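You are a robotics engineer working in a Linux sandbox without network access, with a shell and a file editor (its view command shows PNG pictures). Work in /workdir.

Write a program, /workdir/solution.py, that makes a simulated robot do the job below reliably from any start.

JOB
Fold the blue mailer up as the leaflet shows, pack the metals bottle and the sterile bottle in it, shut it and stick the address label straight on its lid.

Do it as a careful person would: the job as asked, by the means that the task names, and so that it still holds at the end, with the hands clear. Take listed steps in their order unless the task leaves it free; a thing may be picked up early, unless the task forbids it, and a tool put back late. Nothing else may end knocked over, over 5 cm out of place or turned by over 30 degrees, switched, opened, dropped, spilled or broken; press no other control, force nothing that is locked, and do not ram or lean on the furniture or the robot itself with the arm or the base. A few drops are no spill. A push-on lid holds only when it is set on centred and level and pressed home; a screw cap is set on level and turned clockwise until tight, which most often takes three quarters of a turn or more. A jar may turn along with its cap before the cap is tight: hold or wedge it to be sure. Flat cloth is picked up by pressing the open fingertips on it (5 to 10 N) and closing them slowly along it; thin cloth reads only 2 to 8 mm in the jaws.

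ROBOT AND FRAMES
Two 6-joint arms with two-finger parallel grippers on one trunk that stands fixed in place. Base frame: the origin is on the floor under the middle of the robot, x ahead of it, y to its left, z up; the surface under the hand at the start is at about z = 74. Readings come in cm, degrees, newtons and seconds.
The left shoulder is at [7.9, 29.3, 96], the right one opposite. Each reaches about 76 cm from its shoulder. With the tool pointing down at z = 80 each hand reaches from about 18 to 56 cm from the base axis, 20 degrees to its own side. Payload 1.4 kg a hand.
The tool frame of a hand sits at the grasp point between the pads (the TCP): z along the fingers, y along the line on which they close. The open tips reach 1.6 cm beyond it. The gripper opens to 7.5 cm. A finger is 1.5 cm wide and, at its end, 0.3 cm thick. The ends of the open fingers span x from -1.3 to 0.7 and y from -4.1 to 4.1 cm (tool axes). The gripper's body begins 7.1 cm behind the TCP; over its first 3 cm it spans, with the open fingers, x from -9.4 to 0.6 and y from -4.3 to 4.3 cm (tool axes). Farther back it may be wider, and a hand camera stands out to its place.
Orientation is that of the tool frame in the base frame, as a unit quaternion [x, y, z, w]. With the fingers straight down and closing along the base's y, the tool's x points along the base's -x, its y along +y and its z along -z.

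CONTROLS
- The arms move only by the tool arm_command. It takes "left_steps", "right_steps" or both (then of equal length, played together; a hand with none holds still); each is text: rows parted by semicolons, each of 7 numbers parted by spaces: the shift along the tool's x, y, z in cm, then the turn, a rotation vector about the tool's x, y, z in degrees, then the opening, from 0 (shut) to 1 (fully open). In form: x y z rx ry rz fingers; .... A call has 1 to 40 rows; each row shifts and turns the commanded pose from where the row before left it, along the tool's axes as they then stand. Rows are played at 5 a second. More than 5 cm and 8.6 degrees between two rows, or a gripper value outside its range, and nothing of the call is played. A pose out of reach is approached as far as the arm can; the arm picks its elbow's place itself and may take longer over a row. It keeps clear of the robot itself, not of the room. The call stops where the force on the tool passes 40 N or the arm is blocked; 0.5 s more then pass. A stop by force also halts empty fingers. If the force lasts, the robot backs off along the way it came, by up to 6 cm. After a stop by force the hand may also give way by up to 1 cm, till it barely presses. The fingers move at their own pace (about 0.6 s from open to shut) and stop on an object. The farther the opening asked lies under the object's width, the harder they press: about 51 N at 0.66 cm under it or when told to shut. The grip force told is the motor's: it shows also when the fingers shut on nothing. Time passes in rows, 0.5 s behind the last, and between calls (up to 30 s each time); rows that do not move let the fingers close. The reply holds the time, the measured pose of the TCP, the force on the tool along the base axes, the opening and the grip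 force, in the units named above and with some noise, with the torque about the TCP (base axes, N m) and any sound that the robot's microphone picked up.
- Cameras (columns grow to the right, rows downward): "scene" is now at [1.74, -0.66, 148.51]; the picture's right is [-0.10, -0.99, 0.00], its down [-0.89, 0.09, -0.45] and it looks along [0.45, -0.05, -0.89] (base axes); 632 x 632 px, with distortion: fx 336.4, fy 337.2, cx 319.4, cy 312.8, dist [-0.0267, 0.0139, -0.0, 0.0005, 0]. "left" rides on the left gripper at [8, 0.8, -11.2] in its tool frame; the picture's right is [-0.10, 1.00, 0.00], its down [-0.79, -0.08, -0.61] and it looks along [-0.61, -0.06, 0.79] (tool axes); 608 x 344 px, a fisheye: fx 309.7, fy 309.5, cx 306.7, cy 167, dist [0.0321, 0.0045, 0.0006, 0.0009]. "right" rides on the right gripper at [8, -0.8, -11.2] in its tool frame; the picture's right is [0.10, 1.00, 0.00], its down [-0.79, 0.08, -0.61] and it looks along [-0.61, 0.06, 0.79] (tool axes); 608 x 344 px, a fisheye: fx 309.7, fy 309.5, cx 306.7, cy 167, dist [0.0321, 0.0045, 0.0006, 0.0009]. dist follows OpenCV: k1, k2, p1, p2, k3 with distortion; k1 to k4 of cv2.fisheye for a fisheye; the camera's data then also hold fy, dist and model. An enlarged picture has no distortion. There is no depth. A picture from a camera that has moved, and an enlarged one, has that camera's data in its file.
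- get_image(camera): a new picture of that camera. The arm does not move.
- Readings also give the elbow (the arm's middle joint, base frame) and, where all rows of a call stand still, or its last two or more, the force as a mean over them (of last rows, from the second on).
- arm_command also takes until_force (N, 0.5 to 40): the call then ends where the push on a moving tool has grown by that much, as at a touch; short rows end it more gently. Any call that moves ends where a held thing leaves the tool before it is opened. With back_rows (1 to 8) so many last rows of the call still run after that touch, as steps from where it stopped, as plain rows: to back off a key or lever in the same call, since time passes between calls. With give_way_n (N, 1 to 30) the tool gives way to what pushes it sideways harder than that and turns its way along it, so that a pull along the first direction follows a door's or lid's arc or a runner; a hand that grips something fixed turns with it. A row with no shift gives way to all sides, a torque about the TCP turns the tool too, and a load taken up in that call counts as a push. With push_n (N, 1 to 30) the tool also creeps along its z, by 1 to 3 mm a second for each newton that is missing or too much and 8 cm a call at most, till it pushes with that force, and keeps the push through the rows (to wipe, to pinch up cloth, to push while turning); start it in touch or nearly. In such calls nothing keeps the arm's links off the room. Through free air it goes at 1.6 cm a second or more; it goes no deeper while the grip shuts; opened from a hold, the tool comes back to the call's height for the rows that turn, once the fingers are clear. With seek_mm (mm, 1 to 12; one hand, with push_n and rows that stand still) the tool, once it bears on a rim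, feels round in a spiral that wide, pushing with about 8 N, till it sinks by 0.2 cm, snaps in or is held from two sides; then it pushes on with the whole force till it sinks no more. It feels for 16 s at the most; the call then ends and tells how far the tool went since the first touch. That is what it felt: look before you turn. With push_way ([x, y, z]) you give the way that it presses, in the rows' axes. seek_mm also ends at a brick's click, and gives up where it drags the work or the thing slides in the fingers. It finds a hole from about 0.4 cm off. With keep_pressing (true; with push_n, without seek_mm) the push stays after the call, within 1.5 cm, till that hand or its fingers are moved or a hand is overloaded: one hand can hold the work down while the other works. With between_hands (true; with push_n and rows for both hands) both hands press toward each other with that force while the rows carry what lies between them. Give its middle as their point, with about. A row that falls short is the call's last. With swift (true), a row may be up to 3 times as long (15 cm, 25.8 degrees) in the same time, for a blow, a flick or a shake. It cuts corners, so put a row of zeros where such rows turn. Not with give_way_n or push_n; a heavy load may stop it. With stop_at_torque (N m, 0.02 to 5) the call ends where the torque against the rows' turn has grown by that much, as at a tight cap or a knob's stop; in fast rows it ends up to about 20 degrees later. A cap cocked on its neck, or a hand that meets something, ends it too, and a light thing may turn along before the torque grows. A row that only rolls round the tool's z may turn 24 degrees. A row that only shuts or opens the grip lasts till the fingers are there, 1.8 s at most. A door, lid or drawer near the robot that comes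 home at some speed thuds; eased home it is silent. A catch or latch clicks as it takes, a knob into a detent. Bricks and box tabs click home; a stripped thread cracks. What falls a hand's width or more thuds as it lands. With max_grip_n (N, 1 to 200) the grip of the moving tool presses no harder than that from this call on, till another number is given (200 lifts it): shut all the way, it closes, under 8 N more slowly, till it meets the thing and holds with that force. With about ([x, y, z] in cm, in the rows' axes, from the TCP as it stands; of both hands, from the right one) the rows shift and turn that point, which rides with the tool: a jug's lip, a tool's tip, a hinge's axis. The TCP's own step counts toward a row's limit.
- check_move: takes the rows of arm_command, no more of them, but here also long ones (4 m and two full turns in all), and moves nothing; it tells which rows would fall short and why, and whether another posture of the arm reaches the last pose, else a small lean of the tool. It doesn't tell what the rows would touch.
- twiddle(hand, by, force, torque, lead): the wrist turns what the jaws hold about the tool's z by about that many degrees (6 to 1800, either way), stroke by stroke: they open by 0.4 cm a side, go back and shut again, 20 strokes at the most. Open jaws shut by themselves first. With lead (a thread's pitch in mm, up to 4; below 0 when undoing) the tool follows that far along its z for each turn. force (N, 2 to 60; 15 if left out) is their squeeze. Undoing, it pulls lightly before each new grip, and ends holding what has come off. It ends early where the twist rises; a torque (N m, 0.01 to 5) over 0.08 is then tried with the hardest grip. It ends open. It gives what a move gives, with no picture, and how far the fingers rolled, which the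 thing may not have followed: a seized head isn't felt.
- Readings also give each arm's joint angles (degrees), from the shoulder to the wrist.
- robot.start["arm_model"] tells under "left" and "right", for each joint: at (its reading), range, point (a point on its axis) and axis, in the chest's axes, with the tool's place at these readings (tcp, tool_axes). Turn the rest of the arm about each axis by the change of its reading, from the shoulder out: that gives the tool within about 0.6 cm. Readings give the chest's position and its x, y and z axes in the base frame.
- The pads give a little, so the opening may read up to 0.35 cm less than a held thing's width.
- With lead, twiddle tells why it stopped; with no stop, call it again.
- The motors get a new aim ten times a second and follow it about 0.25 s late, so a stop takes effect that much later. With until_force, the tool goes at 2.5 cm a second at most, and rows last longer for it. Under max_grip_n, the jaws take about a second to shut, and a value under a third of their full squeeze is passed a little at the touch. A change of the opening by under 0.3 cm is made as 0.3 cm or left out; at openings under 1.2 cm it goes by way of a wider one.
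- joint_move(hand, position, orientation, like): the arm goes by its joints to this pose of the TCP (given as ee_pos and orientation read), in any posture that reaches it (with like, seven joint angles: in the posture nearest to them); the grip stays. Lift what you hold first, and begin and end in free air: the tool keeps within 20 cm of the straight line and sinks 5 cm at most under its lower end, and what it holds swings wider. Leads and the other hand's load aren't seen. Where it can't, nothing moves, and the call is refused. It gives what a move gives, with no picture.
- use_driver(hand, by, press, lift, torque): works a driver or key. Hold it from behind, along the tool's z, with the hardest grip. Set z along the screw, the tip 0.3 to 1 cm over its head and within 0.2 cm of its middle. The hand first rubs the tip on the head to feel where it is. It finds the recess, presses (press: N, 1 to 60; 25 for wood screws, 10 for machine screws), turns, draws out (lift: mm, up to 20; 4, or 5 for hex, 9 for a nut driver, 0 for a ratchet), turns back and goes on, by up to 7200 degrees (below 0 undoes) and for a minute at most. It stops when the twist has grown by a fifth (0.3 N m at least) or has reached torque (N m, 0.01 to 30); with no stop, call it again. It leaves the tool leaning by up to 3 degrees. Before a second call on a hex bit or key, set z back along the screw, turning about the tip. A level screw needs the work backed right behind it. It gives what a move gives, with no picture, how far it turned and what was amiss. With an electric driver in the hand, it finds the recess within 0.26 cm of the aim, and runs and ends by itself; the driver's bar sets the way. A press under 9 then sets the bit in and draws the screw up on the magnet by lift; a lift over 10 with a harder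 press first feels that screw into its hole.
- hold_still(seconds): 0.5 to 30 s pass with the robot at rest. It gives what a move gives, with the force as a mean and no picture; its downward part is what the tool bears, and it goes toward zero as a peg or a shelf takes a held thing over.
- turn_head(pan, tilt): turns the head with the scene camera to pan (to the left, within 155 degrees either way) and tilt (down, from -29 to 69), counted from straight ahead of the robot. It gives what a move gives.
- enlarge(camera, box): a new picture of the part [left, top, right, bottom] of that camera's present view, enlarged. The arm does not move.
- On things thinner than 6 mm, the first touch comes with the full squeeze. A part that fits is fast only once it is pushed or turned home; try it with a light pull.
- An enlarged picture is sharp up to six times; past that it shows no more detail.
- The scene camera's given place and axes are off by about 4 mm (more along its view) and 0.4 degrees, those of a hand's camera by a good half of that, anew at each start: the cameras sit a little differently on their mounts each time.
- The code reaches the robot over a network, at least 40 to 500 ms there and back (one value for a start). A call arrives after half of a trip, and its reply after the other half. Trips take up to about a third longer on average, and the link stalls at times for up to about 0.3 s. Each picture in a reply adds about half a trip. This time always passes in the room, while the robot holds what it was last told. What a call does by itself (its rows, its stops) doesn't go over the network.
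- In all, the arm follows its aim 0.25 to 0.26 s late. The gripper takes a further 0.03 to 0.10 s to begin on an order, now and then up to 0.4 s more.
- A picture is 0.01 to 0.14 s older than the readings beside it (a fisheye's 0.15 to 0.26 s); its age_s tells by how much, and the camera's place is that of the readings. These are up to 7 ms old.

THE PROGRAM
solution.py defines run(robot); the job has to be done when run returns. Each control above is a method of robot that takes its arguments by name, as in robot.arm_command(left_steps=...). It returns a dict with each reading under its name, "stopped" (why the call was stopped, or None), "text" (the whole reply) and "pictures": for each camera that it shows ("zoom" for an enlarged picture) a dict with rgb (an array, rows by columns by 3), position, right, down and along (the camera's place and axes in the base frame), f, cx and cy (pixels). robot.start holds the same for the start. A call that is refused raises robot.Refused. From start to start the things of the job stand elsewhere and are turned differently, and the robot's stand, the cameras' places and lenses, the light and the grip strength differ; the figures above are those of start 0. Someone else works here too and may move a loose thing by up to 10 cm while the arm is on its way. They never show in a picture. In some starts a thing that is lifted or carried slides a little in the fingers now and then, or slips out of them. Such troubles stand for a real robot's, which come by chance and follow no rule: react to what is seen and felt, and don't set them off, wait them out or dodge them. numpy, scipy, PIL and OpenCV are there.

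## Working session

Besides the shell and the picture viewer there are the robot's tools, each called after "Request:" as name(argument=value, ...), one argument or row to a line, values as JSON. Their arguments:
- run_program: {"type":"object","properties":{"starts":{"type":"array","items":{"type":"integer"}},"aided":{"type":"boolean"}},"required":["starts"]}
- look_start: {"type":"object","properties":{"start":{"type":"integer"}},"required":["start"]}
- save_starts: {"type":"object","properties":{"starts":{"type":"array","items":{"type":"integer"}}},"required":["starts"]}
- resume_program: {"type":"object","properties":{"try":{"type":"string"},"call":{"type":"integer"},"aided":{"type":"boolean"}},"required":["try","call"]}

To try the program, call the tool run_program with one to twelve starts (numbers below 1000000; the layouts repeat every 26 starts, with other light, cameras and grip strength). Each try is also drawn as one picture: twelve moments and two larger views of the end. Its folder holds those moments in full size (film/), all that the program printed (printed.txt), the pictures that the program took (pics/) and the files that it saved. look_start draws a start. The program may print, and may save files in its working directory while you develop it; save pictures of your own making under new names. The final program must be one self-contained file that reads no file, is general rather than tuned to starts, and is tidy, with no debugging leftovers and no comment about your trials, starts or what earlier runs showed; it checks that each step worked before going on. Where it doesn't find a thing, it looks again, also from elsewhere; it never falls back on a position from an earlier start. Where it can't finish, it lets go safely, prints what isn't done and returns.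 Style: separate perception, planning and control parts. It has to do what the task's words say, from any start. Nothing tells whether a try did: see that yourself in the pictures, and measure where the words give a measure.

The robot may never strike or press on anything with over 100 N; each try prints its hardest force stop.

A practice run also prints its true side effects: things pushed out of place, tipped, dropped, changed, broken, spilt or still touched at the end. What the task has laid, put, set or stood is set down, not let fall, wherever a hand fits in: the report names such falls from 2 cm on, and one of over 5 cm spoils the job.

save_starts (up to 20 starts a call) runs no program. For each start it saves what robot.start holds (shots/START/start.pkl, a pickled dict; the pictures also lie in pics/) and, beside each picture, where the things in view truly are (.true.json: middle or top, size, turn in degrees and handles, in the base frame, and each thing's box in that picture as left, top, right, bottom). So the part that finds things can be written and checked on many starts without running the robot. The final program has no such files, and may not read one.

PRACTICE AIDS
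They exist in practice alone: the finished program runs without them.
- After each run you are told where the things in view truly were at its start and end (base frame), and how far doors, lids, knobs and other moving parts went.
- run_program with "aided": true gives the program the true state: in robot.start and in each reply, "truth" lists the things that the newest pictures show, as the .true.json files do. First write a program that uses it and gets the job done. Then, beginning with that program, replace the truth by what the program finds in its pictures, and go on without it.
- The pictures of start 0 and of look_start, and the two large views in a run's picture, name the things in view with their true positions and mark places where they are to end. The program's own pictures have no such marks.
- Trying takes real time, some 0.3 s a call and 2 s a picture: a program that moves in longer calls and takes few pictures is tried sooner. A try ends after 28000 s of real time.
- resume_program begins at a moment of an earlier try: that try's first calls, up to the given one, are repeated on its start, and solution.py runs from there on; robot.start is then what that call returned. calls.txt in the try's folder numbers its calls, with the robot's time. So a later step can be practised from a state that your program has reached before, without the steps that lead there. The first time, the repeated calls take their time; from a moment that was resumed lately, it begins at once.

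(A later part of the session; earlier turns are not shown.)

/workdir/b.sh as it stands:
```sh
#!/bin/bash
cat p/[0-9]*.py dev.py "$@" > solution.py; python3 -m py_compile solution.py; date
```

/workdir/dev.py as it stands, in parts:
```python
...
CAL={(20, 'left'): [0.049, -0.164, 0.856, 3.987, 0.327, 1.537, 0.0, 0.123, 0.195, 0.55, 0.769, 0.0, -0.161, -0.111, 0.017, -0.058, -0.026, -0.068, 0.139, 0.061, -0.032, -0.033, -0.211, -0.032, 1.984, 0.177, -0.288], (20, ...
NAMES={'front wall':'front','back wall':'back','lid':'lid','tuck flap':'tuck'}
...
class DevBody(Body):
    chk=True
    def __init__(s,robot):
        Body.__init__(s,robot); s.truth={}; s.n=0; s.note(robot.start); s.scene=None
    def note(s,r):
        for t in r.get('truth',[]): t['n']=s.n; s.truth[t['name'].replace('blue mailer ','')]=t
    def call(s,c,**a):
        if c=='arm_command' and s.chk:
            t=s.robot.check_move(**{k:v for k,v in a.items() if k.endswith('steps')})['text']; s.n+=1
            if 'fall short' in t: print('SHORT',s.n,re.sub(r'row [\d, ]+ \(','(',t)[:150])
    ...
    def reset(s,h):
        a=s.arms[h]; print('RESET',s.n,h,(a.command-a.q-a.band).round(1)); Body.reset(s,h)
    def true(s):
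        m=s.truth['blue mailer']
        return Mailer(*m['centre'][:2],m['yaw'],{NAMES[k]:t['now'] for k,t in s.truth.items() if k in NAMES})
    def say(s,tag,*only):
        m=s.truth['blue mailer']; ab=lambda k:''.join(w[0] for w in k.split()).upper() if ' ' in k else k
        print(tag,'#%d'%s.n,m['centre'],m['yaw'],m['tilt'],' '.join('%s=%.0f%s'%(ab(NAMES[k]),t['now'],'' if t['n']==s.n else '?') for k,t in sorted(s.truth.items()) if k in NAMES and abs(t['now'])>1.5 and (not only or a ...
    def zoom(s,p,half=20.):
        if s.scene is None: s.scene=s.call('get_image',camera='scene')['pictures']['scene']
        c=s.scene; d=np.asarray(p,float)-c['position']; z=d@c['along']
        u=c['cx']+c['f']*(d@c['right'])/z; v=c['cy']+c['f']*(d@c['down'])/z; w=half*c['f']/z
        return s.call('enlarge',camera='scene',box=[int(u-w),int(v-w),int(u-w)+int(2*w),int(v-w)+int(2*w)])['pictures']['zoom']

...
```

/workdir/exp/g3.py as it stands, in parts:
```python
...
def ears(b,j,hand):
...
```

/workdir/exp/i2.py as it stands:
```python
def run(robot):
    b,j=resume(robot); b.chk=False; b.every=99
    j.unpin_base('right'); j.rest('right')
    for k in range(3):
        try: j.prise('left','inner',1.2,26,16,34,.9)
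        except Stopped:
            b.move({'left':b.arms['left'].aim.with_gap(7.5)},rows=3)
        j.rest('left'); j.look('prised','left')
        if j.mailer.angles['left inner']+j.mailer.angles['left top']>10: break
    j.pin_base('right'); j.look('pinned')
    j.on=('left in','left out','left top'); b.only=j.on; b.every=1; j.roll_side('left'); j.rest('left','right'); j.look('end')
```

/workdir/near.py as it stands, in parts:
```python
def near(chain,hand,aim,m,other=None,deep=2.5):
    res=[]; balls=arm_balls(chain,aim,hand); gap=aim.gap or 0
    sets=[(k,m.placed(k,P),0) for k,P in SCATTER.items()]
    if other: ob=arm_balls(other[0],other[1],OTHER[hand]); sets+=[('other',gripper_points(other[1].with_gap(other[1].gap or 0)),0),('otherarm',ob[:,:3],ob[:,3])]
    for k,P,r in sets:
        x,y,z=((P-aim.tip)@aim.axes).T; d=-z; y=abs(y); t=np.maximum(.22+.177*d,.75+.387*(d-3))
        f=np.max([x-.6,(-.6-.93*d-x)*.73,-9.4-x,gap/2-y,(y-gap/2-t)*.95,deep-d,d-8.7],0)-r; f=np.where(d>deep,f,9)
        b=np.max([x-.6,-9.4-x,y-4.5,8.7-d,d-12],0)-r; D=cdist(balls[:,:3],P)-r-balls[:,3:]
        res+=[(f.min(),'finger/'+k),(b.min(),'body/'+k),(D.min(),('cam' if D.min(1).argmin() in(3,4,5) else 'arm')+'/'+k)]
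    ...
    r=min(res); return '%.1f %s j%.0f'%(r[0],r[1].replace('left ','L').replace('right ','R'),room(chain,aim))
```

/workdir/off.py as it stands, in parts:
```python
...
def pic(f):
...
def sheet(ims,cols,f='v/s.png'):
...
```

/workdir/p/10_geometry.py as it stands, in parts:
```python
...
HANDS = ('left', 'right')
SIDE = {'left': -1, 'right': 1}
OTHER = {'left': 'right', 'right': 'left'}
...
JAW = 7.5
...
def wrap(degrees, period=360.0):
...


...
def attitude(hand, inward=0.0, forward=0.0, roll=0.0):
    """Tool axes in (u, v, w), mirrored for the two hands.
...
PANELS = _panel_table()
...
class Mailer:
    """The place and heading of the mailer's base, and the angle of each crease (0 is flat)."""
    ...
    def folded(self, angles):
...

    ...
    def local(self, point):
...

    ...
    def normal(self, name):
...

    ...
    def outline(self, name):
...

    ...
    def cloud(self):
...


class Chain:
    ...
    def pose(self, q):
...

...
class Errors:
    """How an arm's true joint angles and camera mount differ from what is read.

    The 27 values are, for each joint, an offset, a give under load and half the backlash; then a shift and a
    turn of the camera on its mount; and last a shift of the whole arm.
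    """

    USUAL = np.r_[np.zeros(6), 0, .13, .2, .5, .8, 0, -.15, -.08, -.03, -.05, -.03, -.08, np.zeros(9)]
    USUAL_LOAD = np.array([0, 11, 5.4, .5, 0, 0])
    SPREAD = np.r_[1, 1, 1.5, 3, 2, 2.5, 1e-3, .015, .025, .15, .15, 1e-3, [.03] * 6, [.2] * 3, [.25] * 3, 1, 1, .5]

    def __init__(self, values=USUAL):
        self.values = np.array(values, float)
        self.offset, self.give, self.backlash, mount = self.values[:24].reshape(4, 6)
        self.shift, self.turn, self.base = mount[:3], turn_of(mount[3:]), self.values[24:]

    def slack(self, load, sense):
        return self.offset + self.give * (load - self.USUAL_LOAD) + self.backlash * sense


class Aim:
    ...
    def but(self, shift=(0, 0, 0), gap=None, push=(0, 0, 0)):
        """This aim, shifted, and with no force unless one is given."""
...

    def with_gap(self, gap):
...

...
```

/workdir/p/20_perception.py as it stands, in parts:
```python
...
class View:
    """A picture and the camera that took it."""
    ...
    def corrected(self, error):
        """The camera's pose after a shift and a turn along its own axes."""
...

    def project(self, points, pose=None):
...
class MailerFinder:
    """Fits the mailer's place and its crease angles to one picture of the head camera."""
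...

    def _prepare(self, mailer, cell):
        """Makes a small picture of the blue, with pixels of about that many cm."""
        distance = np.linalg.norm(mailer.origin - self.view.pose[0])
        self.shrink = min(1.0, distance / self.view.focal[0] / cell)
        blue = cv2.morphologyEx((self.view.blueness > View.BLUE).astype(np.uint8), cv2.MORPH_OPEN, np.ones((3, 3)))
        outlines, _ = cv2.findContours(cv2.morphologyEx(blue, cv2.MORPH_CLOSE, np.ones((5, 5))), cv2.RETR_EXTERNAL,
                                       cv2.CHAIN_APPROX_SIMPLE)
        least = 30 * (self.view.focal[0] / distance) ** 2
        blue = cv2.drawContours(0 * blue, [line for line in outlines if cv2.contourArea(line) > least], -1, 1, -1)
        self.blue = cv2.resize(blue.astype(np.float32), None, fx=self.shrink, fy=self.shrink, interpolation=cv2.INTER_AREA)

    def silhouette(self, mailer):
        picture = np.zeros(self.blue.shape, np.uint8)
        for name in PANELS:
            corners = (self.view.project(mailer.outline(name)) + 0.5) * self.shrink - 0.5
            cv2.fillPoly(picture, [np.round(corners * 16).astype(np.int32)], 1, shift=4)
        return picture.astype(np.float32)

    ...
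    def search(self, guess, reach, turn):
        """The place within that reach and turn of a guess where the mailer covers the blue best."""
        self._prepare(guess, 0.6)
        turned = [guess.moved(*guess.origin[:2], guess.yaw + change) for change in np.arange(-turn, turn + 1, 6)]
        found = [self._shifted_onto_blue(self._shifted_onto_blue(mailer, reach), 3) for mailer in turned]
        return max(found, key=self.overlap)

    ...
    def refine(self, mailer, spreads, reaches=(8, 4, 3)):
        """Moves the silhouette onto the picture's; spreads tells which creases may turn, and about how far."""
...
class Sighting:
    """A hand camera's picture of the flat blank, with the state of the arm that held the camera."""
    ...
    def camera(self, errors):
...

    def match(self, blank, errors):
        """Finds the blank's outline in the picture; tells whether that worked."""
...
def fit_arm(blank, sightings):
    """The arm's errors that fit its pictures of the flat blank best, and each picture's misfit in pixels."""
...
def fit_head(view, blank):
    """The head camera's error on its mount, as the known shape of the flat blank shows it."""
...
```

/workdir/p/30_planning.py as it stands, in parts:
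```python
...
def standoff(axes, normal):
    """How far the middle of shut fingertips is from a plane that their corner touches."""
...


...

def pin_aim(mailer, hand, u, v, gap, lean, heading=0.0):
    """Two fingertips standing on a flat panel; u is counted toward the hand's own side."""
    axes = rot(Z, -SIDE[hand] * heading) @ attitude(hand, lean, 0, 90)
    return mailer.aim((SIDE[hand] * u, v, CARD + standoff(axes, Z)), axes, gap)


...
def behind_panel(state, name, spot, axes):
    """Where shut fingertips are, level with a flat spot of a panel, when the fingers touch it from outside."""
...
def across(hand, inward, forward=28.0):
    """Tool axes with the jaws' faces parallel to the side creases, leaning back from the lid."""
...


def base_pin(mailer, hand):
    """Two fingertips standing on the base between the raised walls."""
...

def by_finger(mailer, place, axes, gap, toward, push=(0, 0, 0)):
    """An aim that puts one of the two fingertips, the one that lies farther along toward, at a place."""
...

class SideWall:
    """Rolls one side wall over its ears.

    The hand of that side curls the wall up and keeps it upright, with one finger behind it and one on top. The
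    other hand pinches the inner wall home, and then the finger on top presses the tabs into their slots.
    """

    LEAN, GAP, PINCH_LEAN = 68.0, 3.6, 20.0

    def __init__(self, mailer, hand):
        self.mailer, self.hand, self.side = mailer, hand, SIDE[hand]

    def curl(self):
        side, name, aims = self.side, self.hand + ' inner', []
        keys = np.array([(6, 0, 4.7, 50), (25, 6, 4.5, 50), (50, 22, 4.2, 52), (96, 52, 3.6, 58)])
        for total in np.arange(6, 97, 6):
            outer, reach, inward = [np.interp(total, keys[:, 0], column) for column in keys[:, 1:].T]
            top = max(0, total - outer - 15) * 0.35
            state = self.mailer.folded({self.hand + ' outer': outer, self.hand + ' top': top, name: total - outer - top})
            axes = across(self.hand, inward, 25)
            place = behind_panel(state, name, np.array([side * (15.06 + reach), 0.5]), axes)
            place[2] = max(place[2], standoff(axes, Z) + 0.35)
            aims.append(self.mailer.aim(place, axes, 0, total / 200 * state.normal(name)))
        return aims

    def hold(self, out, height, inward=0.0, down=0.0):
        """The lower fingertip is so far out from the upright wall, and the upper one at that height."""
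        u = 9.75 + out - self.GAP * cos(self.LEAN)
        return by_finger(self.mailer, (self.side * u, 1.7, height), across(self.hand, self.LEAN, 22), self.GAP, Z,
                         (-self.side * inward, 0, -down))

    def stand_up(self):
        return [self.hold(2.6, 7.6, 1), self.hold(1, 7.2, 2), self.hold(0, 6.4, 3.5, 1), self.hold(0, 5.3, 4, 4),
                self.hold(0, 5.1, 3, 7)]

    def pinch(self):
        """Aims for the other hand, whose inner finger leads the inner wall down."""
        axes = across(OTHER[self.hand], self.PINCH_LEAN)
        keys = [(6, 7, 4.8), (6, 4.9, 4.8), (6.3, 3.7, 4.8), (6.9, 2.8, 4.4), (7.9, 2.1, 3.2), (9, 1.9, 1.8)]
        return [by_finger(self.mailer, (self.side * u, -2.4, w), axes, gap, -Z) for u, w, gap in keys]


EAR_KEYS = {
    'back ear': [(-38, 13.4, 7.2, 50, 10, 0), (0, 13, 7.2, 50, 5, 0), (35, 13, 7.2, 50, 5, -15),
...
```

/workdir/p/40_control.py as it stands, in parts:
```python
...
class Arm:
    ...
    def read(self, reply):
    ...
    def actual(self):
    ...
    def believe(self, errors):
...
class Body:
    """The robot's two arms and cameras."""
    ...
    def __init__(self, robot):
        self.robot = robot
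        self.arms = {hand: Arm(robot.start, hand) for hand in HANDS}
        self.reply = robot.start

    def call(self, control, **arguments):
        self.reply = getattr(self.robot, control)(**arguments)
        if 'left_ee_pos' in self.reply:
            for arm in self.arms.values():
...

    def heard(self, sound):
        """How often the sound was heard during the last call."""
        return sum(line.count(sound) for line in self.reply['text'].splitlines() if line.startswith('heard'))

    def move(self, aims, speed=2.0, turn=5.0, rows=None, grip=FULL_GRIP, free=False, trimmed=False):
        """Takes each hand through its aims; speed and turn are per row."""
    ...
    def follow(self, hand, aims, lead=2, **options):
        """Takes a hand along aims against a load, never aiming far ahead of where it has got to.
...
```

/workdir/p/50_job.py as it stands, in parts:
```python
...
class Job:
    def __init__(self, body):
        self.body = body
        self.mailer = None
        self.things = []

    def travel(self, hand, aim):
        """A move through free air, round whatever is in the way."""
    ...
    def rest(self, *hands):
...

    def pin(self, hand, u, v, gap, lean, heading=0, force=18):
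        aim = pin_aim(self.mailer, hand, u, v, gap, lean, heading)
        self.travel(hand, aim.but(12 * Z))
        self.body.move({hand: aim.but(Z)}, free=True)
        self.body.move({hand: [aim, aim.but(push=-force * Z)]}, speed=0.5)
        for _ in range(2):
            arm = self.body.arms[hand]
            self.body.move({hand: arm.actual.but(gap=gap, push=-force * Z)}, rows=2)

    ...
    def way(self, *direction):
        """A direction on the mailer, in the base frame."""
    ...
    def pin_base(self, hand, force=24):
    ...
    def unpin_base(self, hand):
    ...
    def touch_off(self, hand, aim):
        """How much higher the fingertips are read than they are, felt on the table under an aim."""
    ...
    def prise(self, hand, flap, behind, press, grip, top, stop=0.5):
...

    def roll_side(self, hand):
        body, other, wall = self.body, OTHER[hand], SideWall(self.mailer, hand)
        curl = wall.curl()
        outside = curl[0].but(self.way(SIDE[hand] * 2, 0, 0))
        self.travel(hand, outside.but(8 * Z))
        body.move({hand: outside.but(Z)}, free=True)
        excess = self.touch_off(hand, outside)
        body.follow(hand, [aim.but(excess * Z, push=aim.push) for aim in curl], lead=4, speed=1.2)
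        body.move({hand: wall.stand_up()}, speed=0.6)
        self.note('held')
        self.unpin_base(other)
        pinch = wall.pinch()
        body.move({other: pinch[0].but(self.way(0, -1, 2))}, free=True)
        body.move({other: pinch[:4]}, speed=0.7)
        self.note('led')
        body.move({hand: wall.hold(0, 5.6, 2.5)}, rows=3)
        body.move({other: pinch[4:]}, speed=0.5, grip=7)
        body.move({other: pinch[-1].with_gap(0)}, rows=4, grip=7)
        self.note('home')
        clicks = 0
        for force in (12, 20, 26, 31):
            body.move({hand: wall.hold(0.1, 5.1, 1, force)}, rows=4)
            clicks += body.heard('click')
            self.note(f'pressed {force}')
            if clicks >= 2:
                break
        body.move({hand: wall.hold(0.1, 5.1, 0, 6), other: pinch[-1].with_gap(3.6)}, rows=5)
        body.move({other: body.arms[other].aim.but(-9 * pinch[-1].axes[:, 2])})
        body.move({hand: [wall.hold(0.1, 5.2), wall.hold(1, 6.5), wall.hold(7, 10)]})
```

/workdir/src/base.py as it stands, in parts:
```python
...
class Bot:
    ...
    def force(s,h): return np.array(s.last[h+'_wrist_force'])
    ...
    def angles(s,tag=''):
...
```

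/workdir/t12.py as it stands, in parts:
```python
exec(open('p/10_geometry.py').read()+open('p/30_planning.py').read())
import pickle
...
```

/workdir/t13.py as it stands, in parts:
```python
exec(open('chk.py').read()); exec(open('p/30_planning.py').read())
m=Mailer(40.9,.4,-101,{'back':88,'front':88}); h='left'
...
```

```bash
cd /workdir; ls runs/014_start20/film runs/014_start20/pics | head -40; python3 - <<'E'
import glob,json
exec(open('off.py').read())
for f in sorted(glob.glob('runs/014_start20/pics/*scene.png')+glob.glob('runs/014_start20/pics/*zoom.png')+glob.glob('runs/033_start20/pics/*zoom.png'))[:8]:
    v=View(pic(f)); F=MailerFinder(v); m=F.refine(F.search(Mailer(42,3,0),25,180),{},(4,3,2)); print(f,m.origin.round(2),round(wrap(m.yaw),2),v.pose[0])
fs=sorted(glob.glob('runs/014_start20/film/*.png')); sheet([cv2.resize(cv2.imread(f),None,fx=.6,fy=.6) for f in (fs[0],fs[5],fs[11])],3)
E
```

```text
runs/014_start20/film:
00_0s.png
01_14s.png
02_28s.png
03_36s.png
04_47s.png
05_61s.png
06_76s.png
07_91s.png
08_104s.png
09_111s.png
10_125s.png
11_135s.png

runs/014_start20/pics:
000_left.json
000_left.png
000_right.json
000_right.png
000_scene.json
000_scene.png
006_right.json
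006_right.png
011_right.json
011_right.png
016_right.json
016_right.png
021_right.json
021_right.png
026_right.json
026_right.png
031_right.json
031_right.png
036_right.json
036_right.png
041_right.json
041_right.png
046_right.json
046_right.png
053_left.json
runs/014_start20/pics/000_scene.png [37.2  6.2 74. ] -92.38 [  2.3  -0.7 149.1]
runs/033_start20/pics/003_zoom.png [37.   6.2 74. ] -92.42 [  1.9   0.  148.6]
runs/033_start20/pics/027_zoom.png [39.6  0.8 74. ] -92.06 [  1.9   0.  148.6]
runs/033_start20/pics/028_zoom.png [39.6  0.8 74. ] -92.04 [  1.9   0.  148.6]
runs/033_start20/pics/040_zoom.png [42.2  3.5 74. ] -42.0 [ 43.2 -12.4  83.5]
runs/033_start20/pics/061_zoom.png [39.7  0.6 74. ] -91.86 [  1.9   0.  148.6]
runs/033_start20/pics/073_zoom.png [42.1  2.8 74. ] 168.0 [44.6 10.7 83. ]
runs/033_start20/pics/094_zoom.png [39.5  0.1 74. ] -93.74 [  1.9   0.  148.6]
```

View /workdir/v/s.png

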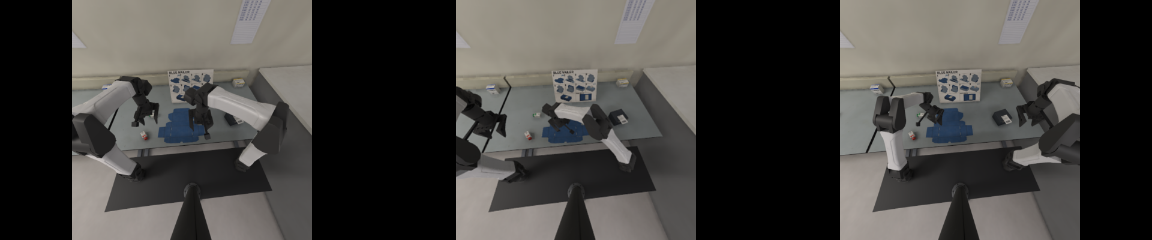

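```bash
cd /workdir; python3 - <<'E'
s=open('p/30_planning.py').read()
s=s.replace('''def pin_aim(''','''def park_aim(hand):
    """A place where a hand hides nothing on the table from the head camera."""
    return Mailer(25, 0, -90).aim((SIDE[hand] * 40, 0, 24), attitude(hand), JAW)


def sighting_aims(mailer, hand):
    """Places over the blank, with attitudes like those of the work, from which the hand camera sees its outline."""
    keys = [(12, -5, 8, 40, 30, 35), (5, -6, 7, 28, 24, 88), (3, -1, 8, 10, 0, 90), (8, 4, 9, 0, -5, 15), (-6, 0, 8, 10, 28, 0),
            (4, 0, 7, 0, 30, -10), (10, 0, 7, 62, 20, 0), (8, 9, 8, 55, -8, 0), (10, 5, 8, 45, 40, -45), (4, 4, 13, 60, 0, -80)]
    return [mailer.aim((SIDE[hand] * u, v, w), attitude(hand, *lean), JAW) for u, v, w, *lean in keys]


def pin_aim(''')
open('p/30_planning.py','w').write(s)
s=open('p/40_control.py').read()
s=s.replace('''        self.reply = robot.start

''','''        self.reply = robot.start
        self.head_error = np.zeros(6)
        self.head_picture = robot.start['pictures']['scene']

''')
s=s.replace('''    def heard(self''','''    def turn_head(self, pan, tilt):
        self.call('turn_head', pan=pan, tilt=tilt)
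        return self.overview()

    def overview(self):
        self.head_picture = self.call('get_image', camera='scene')['pictures']['scene']
        return View(self.head_picture, self.head_error)

    def zoom(self, centre, half):
        """An enlarged picture of the head camera that shows so many cm to each side of a point."""
        whole = View(self.head_picture, self.head_error)
        size = np.array(whole.rgb.shape[1::-1])
        side = min(size.min(), int(2 * half * whole.focal[0] / ((centre - whole.pose[0]) @ whole.pose[1][:, 2])))
        corner = np.clip(whole.project(centre) - side / 2, 0, size - side).astype(int)
        reply = self.call('enlarge', camera='scene', box=[*corner.tolist(), *(corner + side).tolist()])
        return View(reply['pictures']['zoom'], self.head_error)

    def hand_view(self, hand):
        self.call('hold_still', seconds=0.5)
        return View(self.call('get_image', camera=hand)['pictures'][hand])

    def heard(self''')
open('p/40_control.py','w').write(s)
s=open('p/50_job.py').read()
s=s.replace("self.mailer = None\n","self.mailer = Mailer(42, 3, -90)\n")
s=s.replace('''    def pin(self''','''    def park(self, *hands):
        for hand in hands:
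            self.travel(hand, park_aim(hand))

    def look(self, ranges=None):
        """Brings the mailer's model up to date; ranges gives the angles that creases may now have."""
        centre = self.mailer.cloud()
        view = self.body.zoom((centre.min(0) + centre.max(0)) / 2, 27)
        self.mailer, overlap = MailerFinder(view).fit(self.mailer, ranges or {})
        return view, overlap

    def find_blank(self):
        self.park(*HANDS)
        self.mailer = MailerFinder(self.body.turn_head(0, 62)).search(self.mailer, 30, 180)
        view, _ = self.look()
        self.body.head_error = fit_head(view, self.mailer)
        view.pose = view.corrected(self.body.head_error)
        self.mailer = MailerFinder(view).refine(self.mailer, {})

    def calibrate(self, hand):
        arm, sightings = self.body.arms[hand], []
        for aim in sighting_aims(self.mailer, hand):
            self.travel(hand, aim)
            sighting = Sighting(self.body.hand_view(hand), arm)
            if sighting.match(self.mailer, arm.errors):
                sightings.append(sighting)
        errors, misfits = fit_arm(self.mailer, sightings)
        print(hand, np.round(misfits, 1), *errors.values[:24].reshape(4, 6), errors.base)
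        arm.believe(errors)
        self.park(hand)

    def pin(self''')
open('p/50_job.py','w').write(s)
s=open('dev.py').read()
a=s.index('    def zoom(s,p'); b=s.index('    only=()')
s=s[:a]+s[b:]
s=s.replace("chk=True","chk=False")
s+='''
import pickle,json,time
class DevJob(Job):
    on=(); quiet=False; data=[]
    def look(s,ranges=None,tag=''):
        g=s.mailer; t0=time.process_time(); v,ov=Job.look(s,ranges); b=s.body; T=b.true(); m=s.mailer
        stale={NAMES[k] for k,t in b.truth.items() if k in NAMES and t['n']!=b.n}
        pickle.dump(dict(pic=b.reply['pictures']['zoom'],he=b.head_error,guess=(*g.origin[:2],g.yaw,g.angles),ranges=ranges,true=(*T.origin[:2],T.yaw,T.angles),stale=stale),open('look%03d.pkl'%b.n,'wb'))
        ab=lambda k:''.join(w[0] for w in k.split()).upper() if ' ' in k else k
        print('%s#%d (%.1f %.1f %.0f)d%s%+.0f ov%.2f'%(tag,b.n,*m.origin[:2],wrap(m.yaw),(m.origin-T.origin)[:2].round(1),wrap(m.yaw-T.yaw),ov),' '.join('%s=%.0f%s%s'%(ab(k),T.angles[k],'?'*(k in stale),'(%.0f)'%m.angles[k] if abs(m.angles[k]-T.angles[k])>4 else '') for k in PANELS if abs(m.angles[k]-T.angles[k])>4 or (k in (ranges or {}) and abs(T.angles[k])>1.5)))
        s.save(); return v,ov
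    def save(s):
        b=s.body; m=s.mailer
        json.dump(dict(E={h:a.errors.values.tolist() for h,a in b.arms.items()},bands={h:[a.bands[1].tolist(),a.bands[-1].tolist()] for h,a in b.arms.items()},he=b.head_error.tolist(),m=[*m.origin[:2],m.yaw,m.angles],x=s.extra()),open('state%03d.json'%b.n,'w'))
    def extra(s): return {}
    def load(s,S):
        b=s.body; b.head_error=np.array(S['he']); s.mailer=Mailer(*S['m'])
        for h,a in b.arms.items(): a.believe(Errors(S['E'][h])); a.bands={1:np.array(S['bands'][h][0]),-1:np.array(S['bands'][h][1])}
    def note(s,t):
        m=s.mailer; b=s.body; b.say(t+''.join(' %s%s%.1f F%s'%(h[0].upper(),m.local(a.actual.tip).round(1),a.gap,(a.force@m.axes).round(0)) for h,a in b.arms.items() if a.actual.tip[2]<89.5),*s.on)
'''
s=s.replace("s.truth={}; s.n=0; s.note(robot.start); s.scene=None","s.truth={}; s.n=0; s.note(robot.start)")
open('dev.py','w').write(s)
E
cat > exp/j1.py <<'E'
def run(robot):
    b=DevBody(robot); j=DevJob(b); j.find_blank(); print(b.head_error); j.look()
    for h in HANDS: j.calibrate(h); j.look()
E
./b.sh exp/j1.py
```

```text
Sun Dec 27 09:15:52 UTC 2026
```

Request:
run_program(
  starts=[20],
  aided=true,
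)

```text
start 20: the program crashed; ended at 117 s after 65 calls; force stops 0; side effects: none; picture: runs/066_start20/film.png
truly, at the start (base frame, cm): blue mailer middle [37.1, 5.7, 74.1], turned -92.0 degrees; metals bottle middle [34.9, 36.2, 75.7], turned 122.0 degrees; blue mailer inside top [37.5, 5.6, 74.2], turned -92.0 degrees; sterile bottle middle [55.1, 32.0, 75.7], turned -4.0 degrees; address label middle [40.3, -43.4, 81.5], turned -75.0 degrees; blue mailer left inner wall middle [37.8, 23.2, 74.1], turned to 0.0 degrees (shut 90.0, open 0.0); blue mailer left wall top middle [37.7, 20.5, 74.1], turned to 0.0 degrees (shut 90.0, open 0.0); blue mailer right front ear middle [29.1, -5.7, 74.1], turned to -0.0 degrees (shut 90.0, open 0.0); blue mailer left front ear middle [29.9, 17.6, 74.1], turned to -0.0 degrees (shut 90.0, open 0.0); blue mailer left outer wall middle [37.6, 17.8, 74.1], turned to 0.0 degrees (shut 90.0, open 0.0); blue mailer right outer wall middle [36.7, -6.4, 74.1], turned to 0.0 degrees (shut 90.0, open 0.0); blue mailer right wall top middle [36.6, -9.2, 74.1], turned to 0.0 degrees (shut 90.0, open 0.0); blue mailer right inner wall middle [36.5, -11.8, 74.1], turned to 0.0 degrees (shut 90.0, open 0.0); blue mailer left back ear middle [45.2, 17.0, 74.1], turned to 0.0 degrees (shut 90.0, open 0.0); blue mailer front wall middle [29.4, 5.9, 74.1], turned to 0.0 degrees (shut 90.0, open 0.0); blue mailer right back ear middle [44.3, -6.2, 74.1], turned to 0.0 degrees (shut 90.0, open 0.0)
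truly, at the end (base frame, cm): blue mailer middle [37.1, 5.7, 74.1], turned -92.0 degrees; metals bottle middle [34.9, 36.2, 75.7], turned 122.0 degrees; blue mailer inside top [37.5, 5.6, 74.2], turned -92.0 degrees; sterile bottle middle [55.1, 32.0, 75.7], turned -4.0 degrees; address label middle [40.3, -43.4, 81.5], turned -75.0 degrees; blue mailer right outer wall middle [36.7, -6.4, 74.1], turned to 0.0 degrees (shut 90.0, open 0.0); blue mailer right back ear middle [44.3, -6.2, 74.1], turned to 0.0 degrees (shut 90.0, open 0.0); blue mailer right wall top middle [36.6, -9.2, 74.1], turned to 0.0 degrees (shut 90.0, open 0.0); blue mailer right inner wall middle [36.5, -11.8, 74.1], turned to 0.0 degrees (shut 90.0, open 0.0); blue mailer right front ear middle [29.1, -5.7, 74.1], turned to -0.0 degrees (shut 90.0, open 0.0); blue mailer back wall middle [44.9, 5.4, 74.1], turned to -0.0 degrees (shut 90.0, open 0.0); blue mailer right lid wing middle [52.4, -5.5, 74.1], turned to 0.0 degrees (shut 90.0, open 0.0); blue mailer front wall middle [29.4, 5.9, 74.1], turned to 0.0 degrees (shut 90.0, open 0.0); blue mailer lid middle [52.6, 5.1, 74.1], turned to -0.0 degrees (shut 90.0, open 0.0); blue mailer tuck flap middle [60.0, 4.8, 74.1], turned to -0.0 degrees (shut 90.0, open 0.0); blue mailer left back ear middle [45.2, 17.0, 74.1], turned to 0.0 degrees (shut 90.0, open 0.0)
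truly, parts that move: blue mailer left inner wall turns from 90 (shut) to 0 (open) degrees: 0 at the start, 0 to 0 on the way, 0 at the end; blue mailer left wall top turns from 90 (shut) to 0 (open) degrees: 0 at the start, 0 to 0 on the way, 0 at the end; blue mailer right front ear turns from 90 (shut) to 0 (open) degrees: -0 at the start, -0 to -0 on the way, -0 at the end; blue mailer left front ear turns from 90 (shut) to 0 (open) degrees: -0 at the start, -0 to -0 on the way, -0 at the end; blue mailer left outer wall turns from 90 (shut) to 0 (open) degrees: 0 at the start, 0 to 0 on the way, 0 at the end; blue mailer right outer wall turns from 90 (shut) to 0 (open) degrees: 0 at the start, 0 to 0 on the way, 0 at the end; blue mailer right wall top turns from 90 (shut) to 0 (open) degrees: 0 at the start, 0 to 0 on the way, 0 at the end; blue mailer right inner wall turns from 90 (shut) to 0 (open) degrees: 0 at the start, 0 to 0 on the way, 0 at the end
#5 (37.0 6.2 -92)d[-0.1  0.5]-0 ov0.91 
[-0.   -0.01 -0.01 -0.12  0.04 -0.02]
#6 (36.8 6.1 -92)d[-0.3  0.4]-0 ov0.91 
left [0.3 0.3 0.5 0.7 0.7 0.4 0.4 0.9 0.3 0.3] [ 0.61 -0.71  1.5   3.98  0.21  1.79] [-0.    0.11  0.18  0.59  0.71 -0.  ] [-0.14 -0.06 -0.03 -0.06 -0.03 -0.09] [ 0.16  0.13 -0.15  0.2  -0.32 -0.06] [ 2.15  0.82 -0.48]
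#38 (36.8 6.1 -92)d[-0.3  0.4]-0 ov0.91 
Traceback (most recent call last):
  File "solution.py", line 1470, in run
    for h in HANDS: j.calibrate(h); j.look()
                    ~~~~~~~~~~~^^^
  File "solution.py", line 1290, in calibrate
    self.travel(hand, aim)
    ~~~~~~~~~~~^^^^^^^^^^^
  File "solution.py", line 1259, in travel
    aim = within_reach(arm.chain, aim.with_gap(arm.aim.gap) if aim.gap is None else aim)
  File "solution.py", line 793, in within_reach
    raise Trouble(f'{aim.tip.round()} is out of reach')
<run_path>.Trouble: [41.  2. 87.] is out of reach
```

```bash
cd /workdir; python3 - <<'E'
s=open('p/10_geometry.py').read()
s=s.replace("[.25] * 3, 1, 1, .5]","[.25] * 3, 1.5, 1.5, .8]").replace("np.r_[1, 1, 1.5, 3, 2, 2.5,","np.r_[.7, .8, 1.2, 3, 2, 2.5,")
open('p/10_geometry.py','w').write(s)
s=open('p/20_perception.py').read()
a=s.index('        least = 30 *'); b=s.index('    def silhouette(')
s=s[:a]+'''        drawn = cv2.convexHull(self.view.project(mailer.cloud()).astype(np.int32))
        patches = [line for line in outlines if cv2.contourArea(line) > 15 * (self.view.focal[0] / distance) ** 2
                   and (anywhere or cv2.intersectConvexConvex(drawn, cv2.convexHull(line))[0] > cv2.contourArea(line) / 4)]
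        blue = cv2.drawContours(0 * blue, patches, -1, 1, -1)
        self.blue = cv2.resize(blue.astype(np.float32), None, fx=self.shrink, fy=self.shrink, interpolation=cv2.INTER_AREA)

'''+s[b:]
s=s.replace("def _prepare(self, mailer, cell):","def _prepare(self, mailer, cell, anywhere=False):").replace("self._prepare(guess, 0.6)","self._prepare(guess, 0.6, anywhere=True)")
s=s.replace('"""Makes a small picture of the blue, with pixels of about that many cm."""','"""Makes a small picture of the blue patches at the mailer, with pixels of about that many cm."""')
open('p/20_perception.py','w').write(s)
s=open('p/30_planning.py').read()
a=s.index('class SideWall:'); b=s.index('EAR_KEYS =')
s=s[:a]+'''class SideWall:
    """Rolls one side wall over its ears.

    The hand of that side curls the wall up, pinches it double to break its inner crease, and then keeps it upright
    with one finger behind it and one on top. The other hand pinches the inner wall home, and the finger on top
    presses the tabs into their slots.
    """

    def __init__(self, mailer, hand):
        self.mailer, self.hand, self.side = mailer, hand, SIDE[hand]

    def curl(self):
        side, name, aims = self.side, self.hand + ' inner', []
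        keys = np.array([(6, 0, 4.7, 50), (25, 6, 4.5, 50), (50, 22, 4.2, 50), (96, 56, 3.6, 46)])
        for total in np.arange(6, 97, 6):
            outer, reach, inward = [np.interp(total, keys[:, 0], column) for column in keys[:, 1:].T]
            top = max(0, total - outer - 15) * 0.35
            state = self.mailer.folded({self.hand + ' outer': outer, self.hand + ' top': top, name: total - outer - top})
            axes = across(self.hand, inward, 25)
            place = behind_panel(state, name, np.array([side * (15.06 + reach), 0.5]), axes)
            place[2] = max(place[2], standoff(axes, Z) + 0.35)
            aims.append(self.mailer.aim(place, axes, 0, total / 200 * state.normal(name)))
        return aims

    def astride(self, out, v, w, lean, gap, inward=0.0, down=0.0):
        """The own hand's outer fingertip is so far out from the upright wall, and its other one farther in."""
        axes = across(self.hand, lean, np.interp(lean, (0, 68), (28, 22)))
        return by_finger(self.mailer, (self.side * (9.75 + out), v, w), axes, gap, self.side * X,
                         (-self.side * inward, 0, -down))

    def double(self):
        keys = [(7.9, 0.5, 2.9, 45, 7.5), (3.5, 0, 3, 43, 7.5, 1), (0, -0.5, 2.8, 40, 7.5, 2.5), (0, -1, 2.8, 40, 5, 2.5),
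                (0, -1.5, 2.7, 20, 3.4, 1), (0, -1.5, 2.5, 5, 2), (0, -1.5, 2.4, 0, 0.85)]
        return [self.astride(*key) for key in keys]

    def mount(self):
        keys = [(0, -1.5, 2.5, 5, 2), (0, -1, 2.7, 20, 3.6, 1), (0, 0.5, 2.7, 45, 4.4, 2.5), (0, 1.7, 2.6, 68, 3.6, 3.5),
                (0, 1.7, 1.9, 68, 3.6, 4, 3), (0, 1.7, 1.8, 68, 3.6, 3, 7)]
        return [self.astride(*key) for key in keys]

    def pinch(self):
        """Aims for the other hand, whose inner finger leads the inner wall down."""
        axes = across(OTHER[self.hand], 7)
        keys = [(6, 7, 4.8), (6, 4.9, 4.8), (6.3, 3.7, 4.4), (6.9, 2.9, 3.6), (8, 2.4, 2.1), (9, 2.2, 1.0)]
        return [by_finger(self.mailer, (self.side * u, -2.4, w), axes, gap, -self.side * X) for u, w, gap in keys]


'''+s[b:]
open('p/30_planning.py','w').write(s)
s=open('p/50_job.py').read()
s=s[:s.index('    def roll_side')]+'''    def roll_side(self, hand):
        body, other, wall = self.body, OTHER[hand], SideWall(self.mailer, hand)
        arm, out = body.arms[hand], self.way(SIDE[hand], 0, 0)
        curl = wall.curl()
        outside = curl[0].but(2 * out)
        self.travel(hand, outside.but(4 * Z))
        body.move({hand: outside.but(Z)}, free=True)
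        excess = self.touch_off(hand, outside)
        print('excess', excess)
        body.follow(hand, [aim.but(excess * Z, push=aim.push) for aim in curl], lead=4, speed=1.2)
        double = wall.double()
        body.move({hand: double[0]}, rows=8)
        self.note('open')
        body.move({hand: double[1:3]}, speed=0.8, grip=10)
        self.note('up')
        body.move({hand: double[3:]}, speed=0.6, grip=10)
        body.move({hand: double[-1].with_gap(0)}, rows=5, grip=7)
        self.note('double')
        body.move({hand: wall.mount()}, speed=0.6)
        self.note('held')
        on_top = arm.actual.but(gap=arm.aim.gap)
        self.unpin_base(other)
        pinch = wall.pinch()
        body.move({other: pinch[0].but(self.way(0, -1, 2))}, free=True)
        body.move({other: pinch[:4]}, speed=0.7)
        self.note('led')
        body.move({hand: on_top.but(0.3 * out + 0.6 * Z)}, rows=3)
        self.note('eased')
        body.move({other: pinch[4:]}, speed=0.5, grip=9)
        body.move({other: pinch[-1].with_gap(0)}, rows=4, grip=9)
        self.note('home')
        clicks = 0
        for force in (12, 20, 26, 31):
            body.move({hand: on_top.but(push=-force * Z)}, rows=4)
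            clicks += body.heard('click')
            self.note(f'pressed {force}')
            if clicks >= 2:
                break
        body.move({hand: on_top.but(push=-6 * Z), other: pinch[-1].with_gap(3.6)}, rows=5)
        body.move({other: body.arms[other].aim.but(-9 * pinch[-1].axes[:, 2])})
        body.move({hand: [on_top.but(0.3 * Z), on_top.but(out + 1.5 * Z), on_top.but(7 * out + 5 * Z)]})
'''
open('p/50_job.py','w').write(s)
E
cat >> dev.py <<'E'
def resume(robot,start=20,S=None):
    b=DevBody(robot); j=DevJob(b)
    if S: j.load(S)
    else:
        for h in HANDS: b.arms[h].believe(Errors(CAL[start,h]))
        b.head_error=np.array([.16,.03,-.16,.01,.2,-.07])
    for h in HANDS: Body.reset(b,h)
    b.turn_head(0,62)
    if not S: j.mailer=b.true()
    return b,j
E
cat > t14.py <<'E'
exec(open('off.py').read()); exec(open('near.py').read())
m=Mailer(39.7,.6,-90,{'back':88,'front':88,'right outer':90,'right top':90,'right inner':90,'right back ear':90,'right front ear':90,'left back ear':85,'left front ear':85})
W=SideWall(m,'left'); pin=(CH['right'],base_pin(m,'right'))
m2=m.folded({'left outer':90,'left top':90,'left inner':90})
for a in [W.curl()[-1]]+W.double()+W.mount(): print(m.local(a.tip),near(CH['left'],'left',a,m2,pin),near(CH['left'],'left',a,m2,pin,5))
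print([near(CH['right'],'right',a,m2,(CH['left'],W.mount()[-1]),4) for a in W.pinch()])
E
python3 t14.py
cat > exp/i2.py <<'E'
SIDES=lambda h:{h+' outer':(0,95),h+' top':(0,100),h+' inner':(0,100)}
def run(robot):
    b,j=resume(robot); j.mailer=Mailer(39.7,.6,-95,{'back':88,'front':88,'right outer':90,'right top':96,'right inner':83,'right back ear':90,'right front ear':90,'left back ear':85,'left front ear':85})
    j.unpin_base('right'); j.rest('right'); W={'left wing':(-30,30),'right wing':(-30,30),'left back ear':(-30,100),'left front ear':(-30,100)}; j.look(W)
    for k in range(2):
        try: j.prise('left','inner',1.2,20,12,32,.9)
        except Stopped:
            b.move({'left':b.arms['left'].aim.with_gap(7.5)},rows=3)
        j.rest('left'); j.look({'left inner':(0,24)},'prised')
        if j.mailer.angles['left inner']+j.mailer.angles['left top']>7: break
    j.pin_base('right')
    j.on=('left in','left out','left top'); b.every=99; j.roll_side('left'); j.rest('left','right'); j.mailer=j.mailer.folded({'left outer':90,'left top':96,'left inner':83}); j.look(W|SIDES('left'),'end')
E
./b.sh exp/i2.py
```

```text
[-12.6   0.5   8.3] 7.3 body/tuck j38 7.3 body/tuck j38
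[-15.    0.5   5.6] 4.1 table j39 4.1 table j39
[-10.5   0.    5.6] 2.6 finger/Lwing j38 4.3 body/Lwing j38
[-6.9 -0.5  5.2] 1.6 finger/Ltop j39 2.0 body/Lwing j39
[-7.8 -1.   4.4] 1.6 finger/Lfront ear j37 2.2 body/Lwing j37
[-8.2 -1.5  3.3] 0.8 finger/Louter j42 2.1 body/Lwing j42
[-8.8 -1.5  2.6] 0.4 finger/Ltop j49 0.5 arm/otherarm j49
[-9.3 -1.5  2.4] -0.6 arm/otherarm j51 -0.6 arm/otherarm j51
[-8.8 -1.5  2.6] 0.4 finger/Ltop j49 0.5 arm/otherarm j49
[-8.1 -1.   3.3] 0.9 finger/Lfront ear j44 1.6 body/Lwing j44
[-8.2  0.5  4.3] 1.3 finger/Lwing j39 1.3 finger/Lwing j39
[-9.1  1.7  4.3] 1.2 finger/Lwing j33 2.9 table j33
[-9.1  1.7  3.6] 1.2 finger/Lwing j33 2.2 table j33
[-9.1  1.7  3.5] 1.3 finger/Lwing j33 2.1 table j33
['3.0 body/tuck j57', '3.0 body/tuck j61', '3.0 body/Lwing j63', '2.9 body/lid j64', '0.8 finger/front j64', '0.7 finger/front j64']
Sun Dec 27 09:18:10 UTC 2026
```

```bash
cd /workdir; sed -i 's/(0, -1.5, 2.7, 20, 3.4, 1), (0, -1.5, 2.5, 5, 2), (0, -1.5, 2.4, 0, 0.85)\]/(0, -1.5, 2.7, 22, 3.4, 1), (0.2, -1.5, 2.5, 13, 2), (0.4, -1.5, 2.4, 10, 0.85)]/; s/keys = \[(0, -1.5, 2.5, 5, 2), (0, -1, 2.7, 20/keys = [(0.2, -1.5, 2.5, 13, 2), (0, -1, 2.7, 22/' p/30_planning.py; python3 t14.py | sed -n 8p; ./b.sh exp/i2.py
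```

```text
[-9.7 -1.5  2.5] -0.2 finger/Louter j45 2.2 body/Lwing j45
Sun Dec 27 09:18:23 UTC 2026
```

Request:
resume_program(
  try="062_start20",
  call=383,
  aided=true,
)

```text
start 20: the program crashed; ended at 739 s after 0 calls; force stops 0; side effects: kit mailer is still touched; kit mailer front is still touched; picture: runs/067_start20/film.png
truly, at the start (base frame, cm): blue mailer middle [37.1, 5.7, 74.1], turned -92.0 degrees; metals bottle middle [34.9, 36.2, 75.7], turned 122.0 degrees; blue mailer inside top [37.5, 5.6, 74.2], turned -92.0 degrees; sterile bottle middle [55.1, 32.0, 75.7], turned -4.0 degrees; address label middle [40.3, -43.4, 81.5], turned -75.0 degrees; blue mailer left inner wall middle [37.8, 23.2, 74.1], turned to 0.0 degrees (shut 90.0, open 0.0); blue mailer left wall top middle [37.7, 20.5, 74.1], turned to 0.0 degrees (shut 90.0, open 0.0); blue mailer right front ear middle [29.1, -5.7, 74.1], turned to -0.0 degrees (shut 90.0, open 0.0); blue mailer left front ear middle [29.9, 17.6, 74.1], turned to -0.0 degrees (shut 90.0, open 0.0); blue mailer left outer wall middle [37.6, 17.8, 74.1], turned to 0.0 degrees (shut 90.0, open 0.0); blue mailer right outer wall middle [36.7, -6.4, 74.1], turned to 0.0 degrees (shut 90.0, open 0.0); blue mailer right wall top middle [36.6, -9.2, 74.1], turned to 0.0 degrees (shut 90.0, open 0.0); blue mailer right inner wall middle [36.5, -11.8, 74.1], turned to 0.0 degrees (shut 90.0, open 0.0); blue mailer left back ear middle [45.2, 17.0, 74.1], turned to 0.0 degrees (shut 90.0, open 0.0); blue mailer front wall middle [29.4, 5.9, 74.1], turned to 0.0 degrees (shut 90.0, open 0.0); blue mailer right back ear middle [44.3, -6.2, 74.1], turned to 0.0 degrees (shut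 90.0, open 0.0)
truly, at the end (base frame, cm): blue mailer middle [39.7, 0.6, 74.1], turned -95.0 degrees; metals bottle middle [34.9, 36.2, 75.7], turned 122.0 degrees; sterile bottle middle [55.1, 32.0, 75.7], turned -4.0 degrees; blue mailer front wall middle [34.3, 1.1, 76.6], turned to 87.2 degrees (shut 90.0, open 0.0); blue mailer right front ear middle [35.8, -8.5, 76.5], turned to 89.4 degrees (shut 90.0, open 0.0); blue mailer right inner wall middle [38.9, -8.5, 76.6], turned to 83.1 degrees (shut 90.0, open 0.0); blue mailer right outer wall middle [38.9, -9.0, 76.6], turned to 89.5 degrees (shut 90.0, open 0.0); blue mailer right wall top middle [38.9, -8.7, 79.1], turned to 96.0 degrees (shut 90.0, open 0.0); blue mailer right back ear middle [42.0, -9.0, 76.5], turned to 89.4 degrees (shut 90.0, open 0.0); blue mailer back wall middle [45.1, 0.2, 76.6], turned to 87.6 degrees (shut 90.0, open 0.0); blue mailer left inner wall middle [41.1, 18.1, 74.1], turned to 0.8 degrees (shut 90.0, open 0.0); blue mailer lid middle [45.4, 0.1, 84.3], turned to -0.1 degrees (shut 90.0, open 0.0); blue mailer left lid wing middle [46.6, 10.6, 84.5], turned to -11.9 degrees (shut 90.0, open 0.0); blue mailer left wall top middle [40.9, 15.4, 74.1], turned to -0.4 degrees (shut 90.0, open 0.0); blue mailer left front ear middle [37.3, 10.4, 76.5], turned to 83.7 degrees (shut 90.0, open 0.0); blue mailer right lid wing middle [44.1, -10.3, 84.5], turned to 13.4 degrees (shut 90.0, open 0.0)
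truly, parts that move: blue mailer left inner wall turns from 90 (shut) to 0 (open) degrees: 0 at the start, 0 to 0.8 on the way, 0.8 at the end; blue mailer left wall top turns from 90 (shut) to 0 (open) degrees: 0 at the start, -0.4 to 0 on the way, -0.4 at the end; blue mailer right front ear turns from 90 (shut) to 0 (open) degrees: -0 at the start, -0 to 89.4 on the way, 89.4 at the end; blue mailer left front ear turns from 90 (shut) to 0 (open) degrees: -0 at the start, -0 to 83.7 on the way, 83.7 at the end; blue mailer left outer wall turns from 90 (shut) to 0 (open) degrees: 0 at the start, 0 to 0 on the way, 0 at the end; blue mailer right outer wall turns from 90 (shut) to 0 (open) degrees: 0 at the start, 0 to 89.5 on the way, 89.5 at the end; blue mailer right wall top turns from 90 (shut) to 0 (open) degrees: 0 at the start, 0 to 96 on the way, 96 at the end; blue mailer right inner wall turns from 90 (shut) to 0 (open) degrees: 0 at the start, 0 to 83.1 on the way, 83.1 at the end
Traceback (most recent call last):
  File "solution.py", line 1499, in run
    b,j=resume(robot); j.mailer=Mailer(39.7,.6,-95,{'back':88,'front':88,'right outer':90,'right top':96,'right inner':83,'right back ear':90,'right front ear':90,'left back ear':85,'left front ear':85})
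        ~~~~~~^^^^^^^
  File "solution.py", line 1488, in resume
    b=DevBody(robot); j=DevJob(b)
  File "solution.py", line 1440, in __init__
    Body.__init__(s,robot); s.truth={}; s.n=0; s.note(robot.start)
    ~~~~~~~~~~~~~^^^^^^^^^
  File "solution.py", line 1131, in __init__
    self.head_picture = robot.start['pictures']['scene']
                        ~~~~~~~~~~~~~~~~~~~~~~~^^^^^^^^^
KeyError: 'scene'
```

```bash
cd /workdir; sed -i "s/self.head_picture = robot.start\['pictures'\]\['scene'\]/self.head_picture = None/" p/40_control.py; ./b.sh exp/i2.py
```

```text
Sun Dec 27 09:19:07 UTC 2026
```

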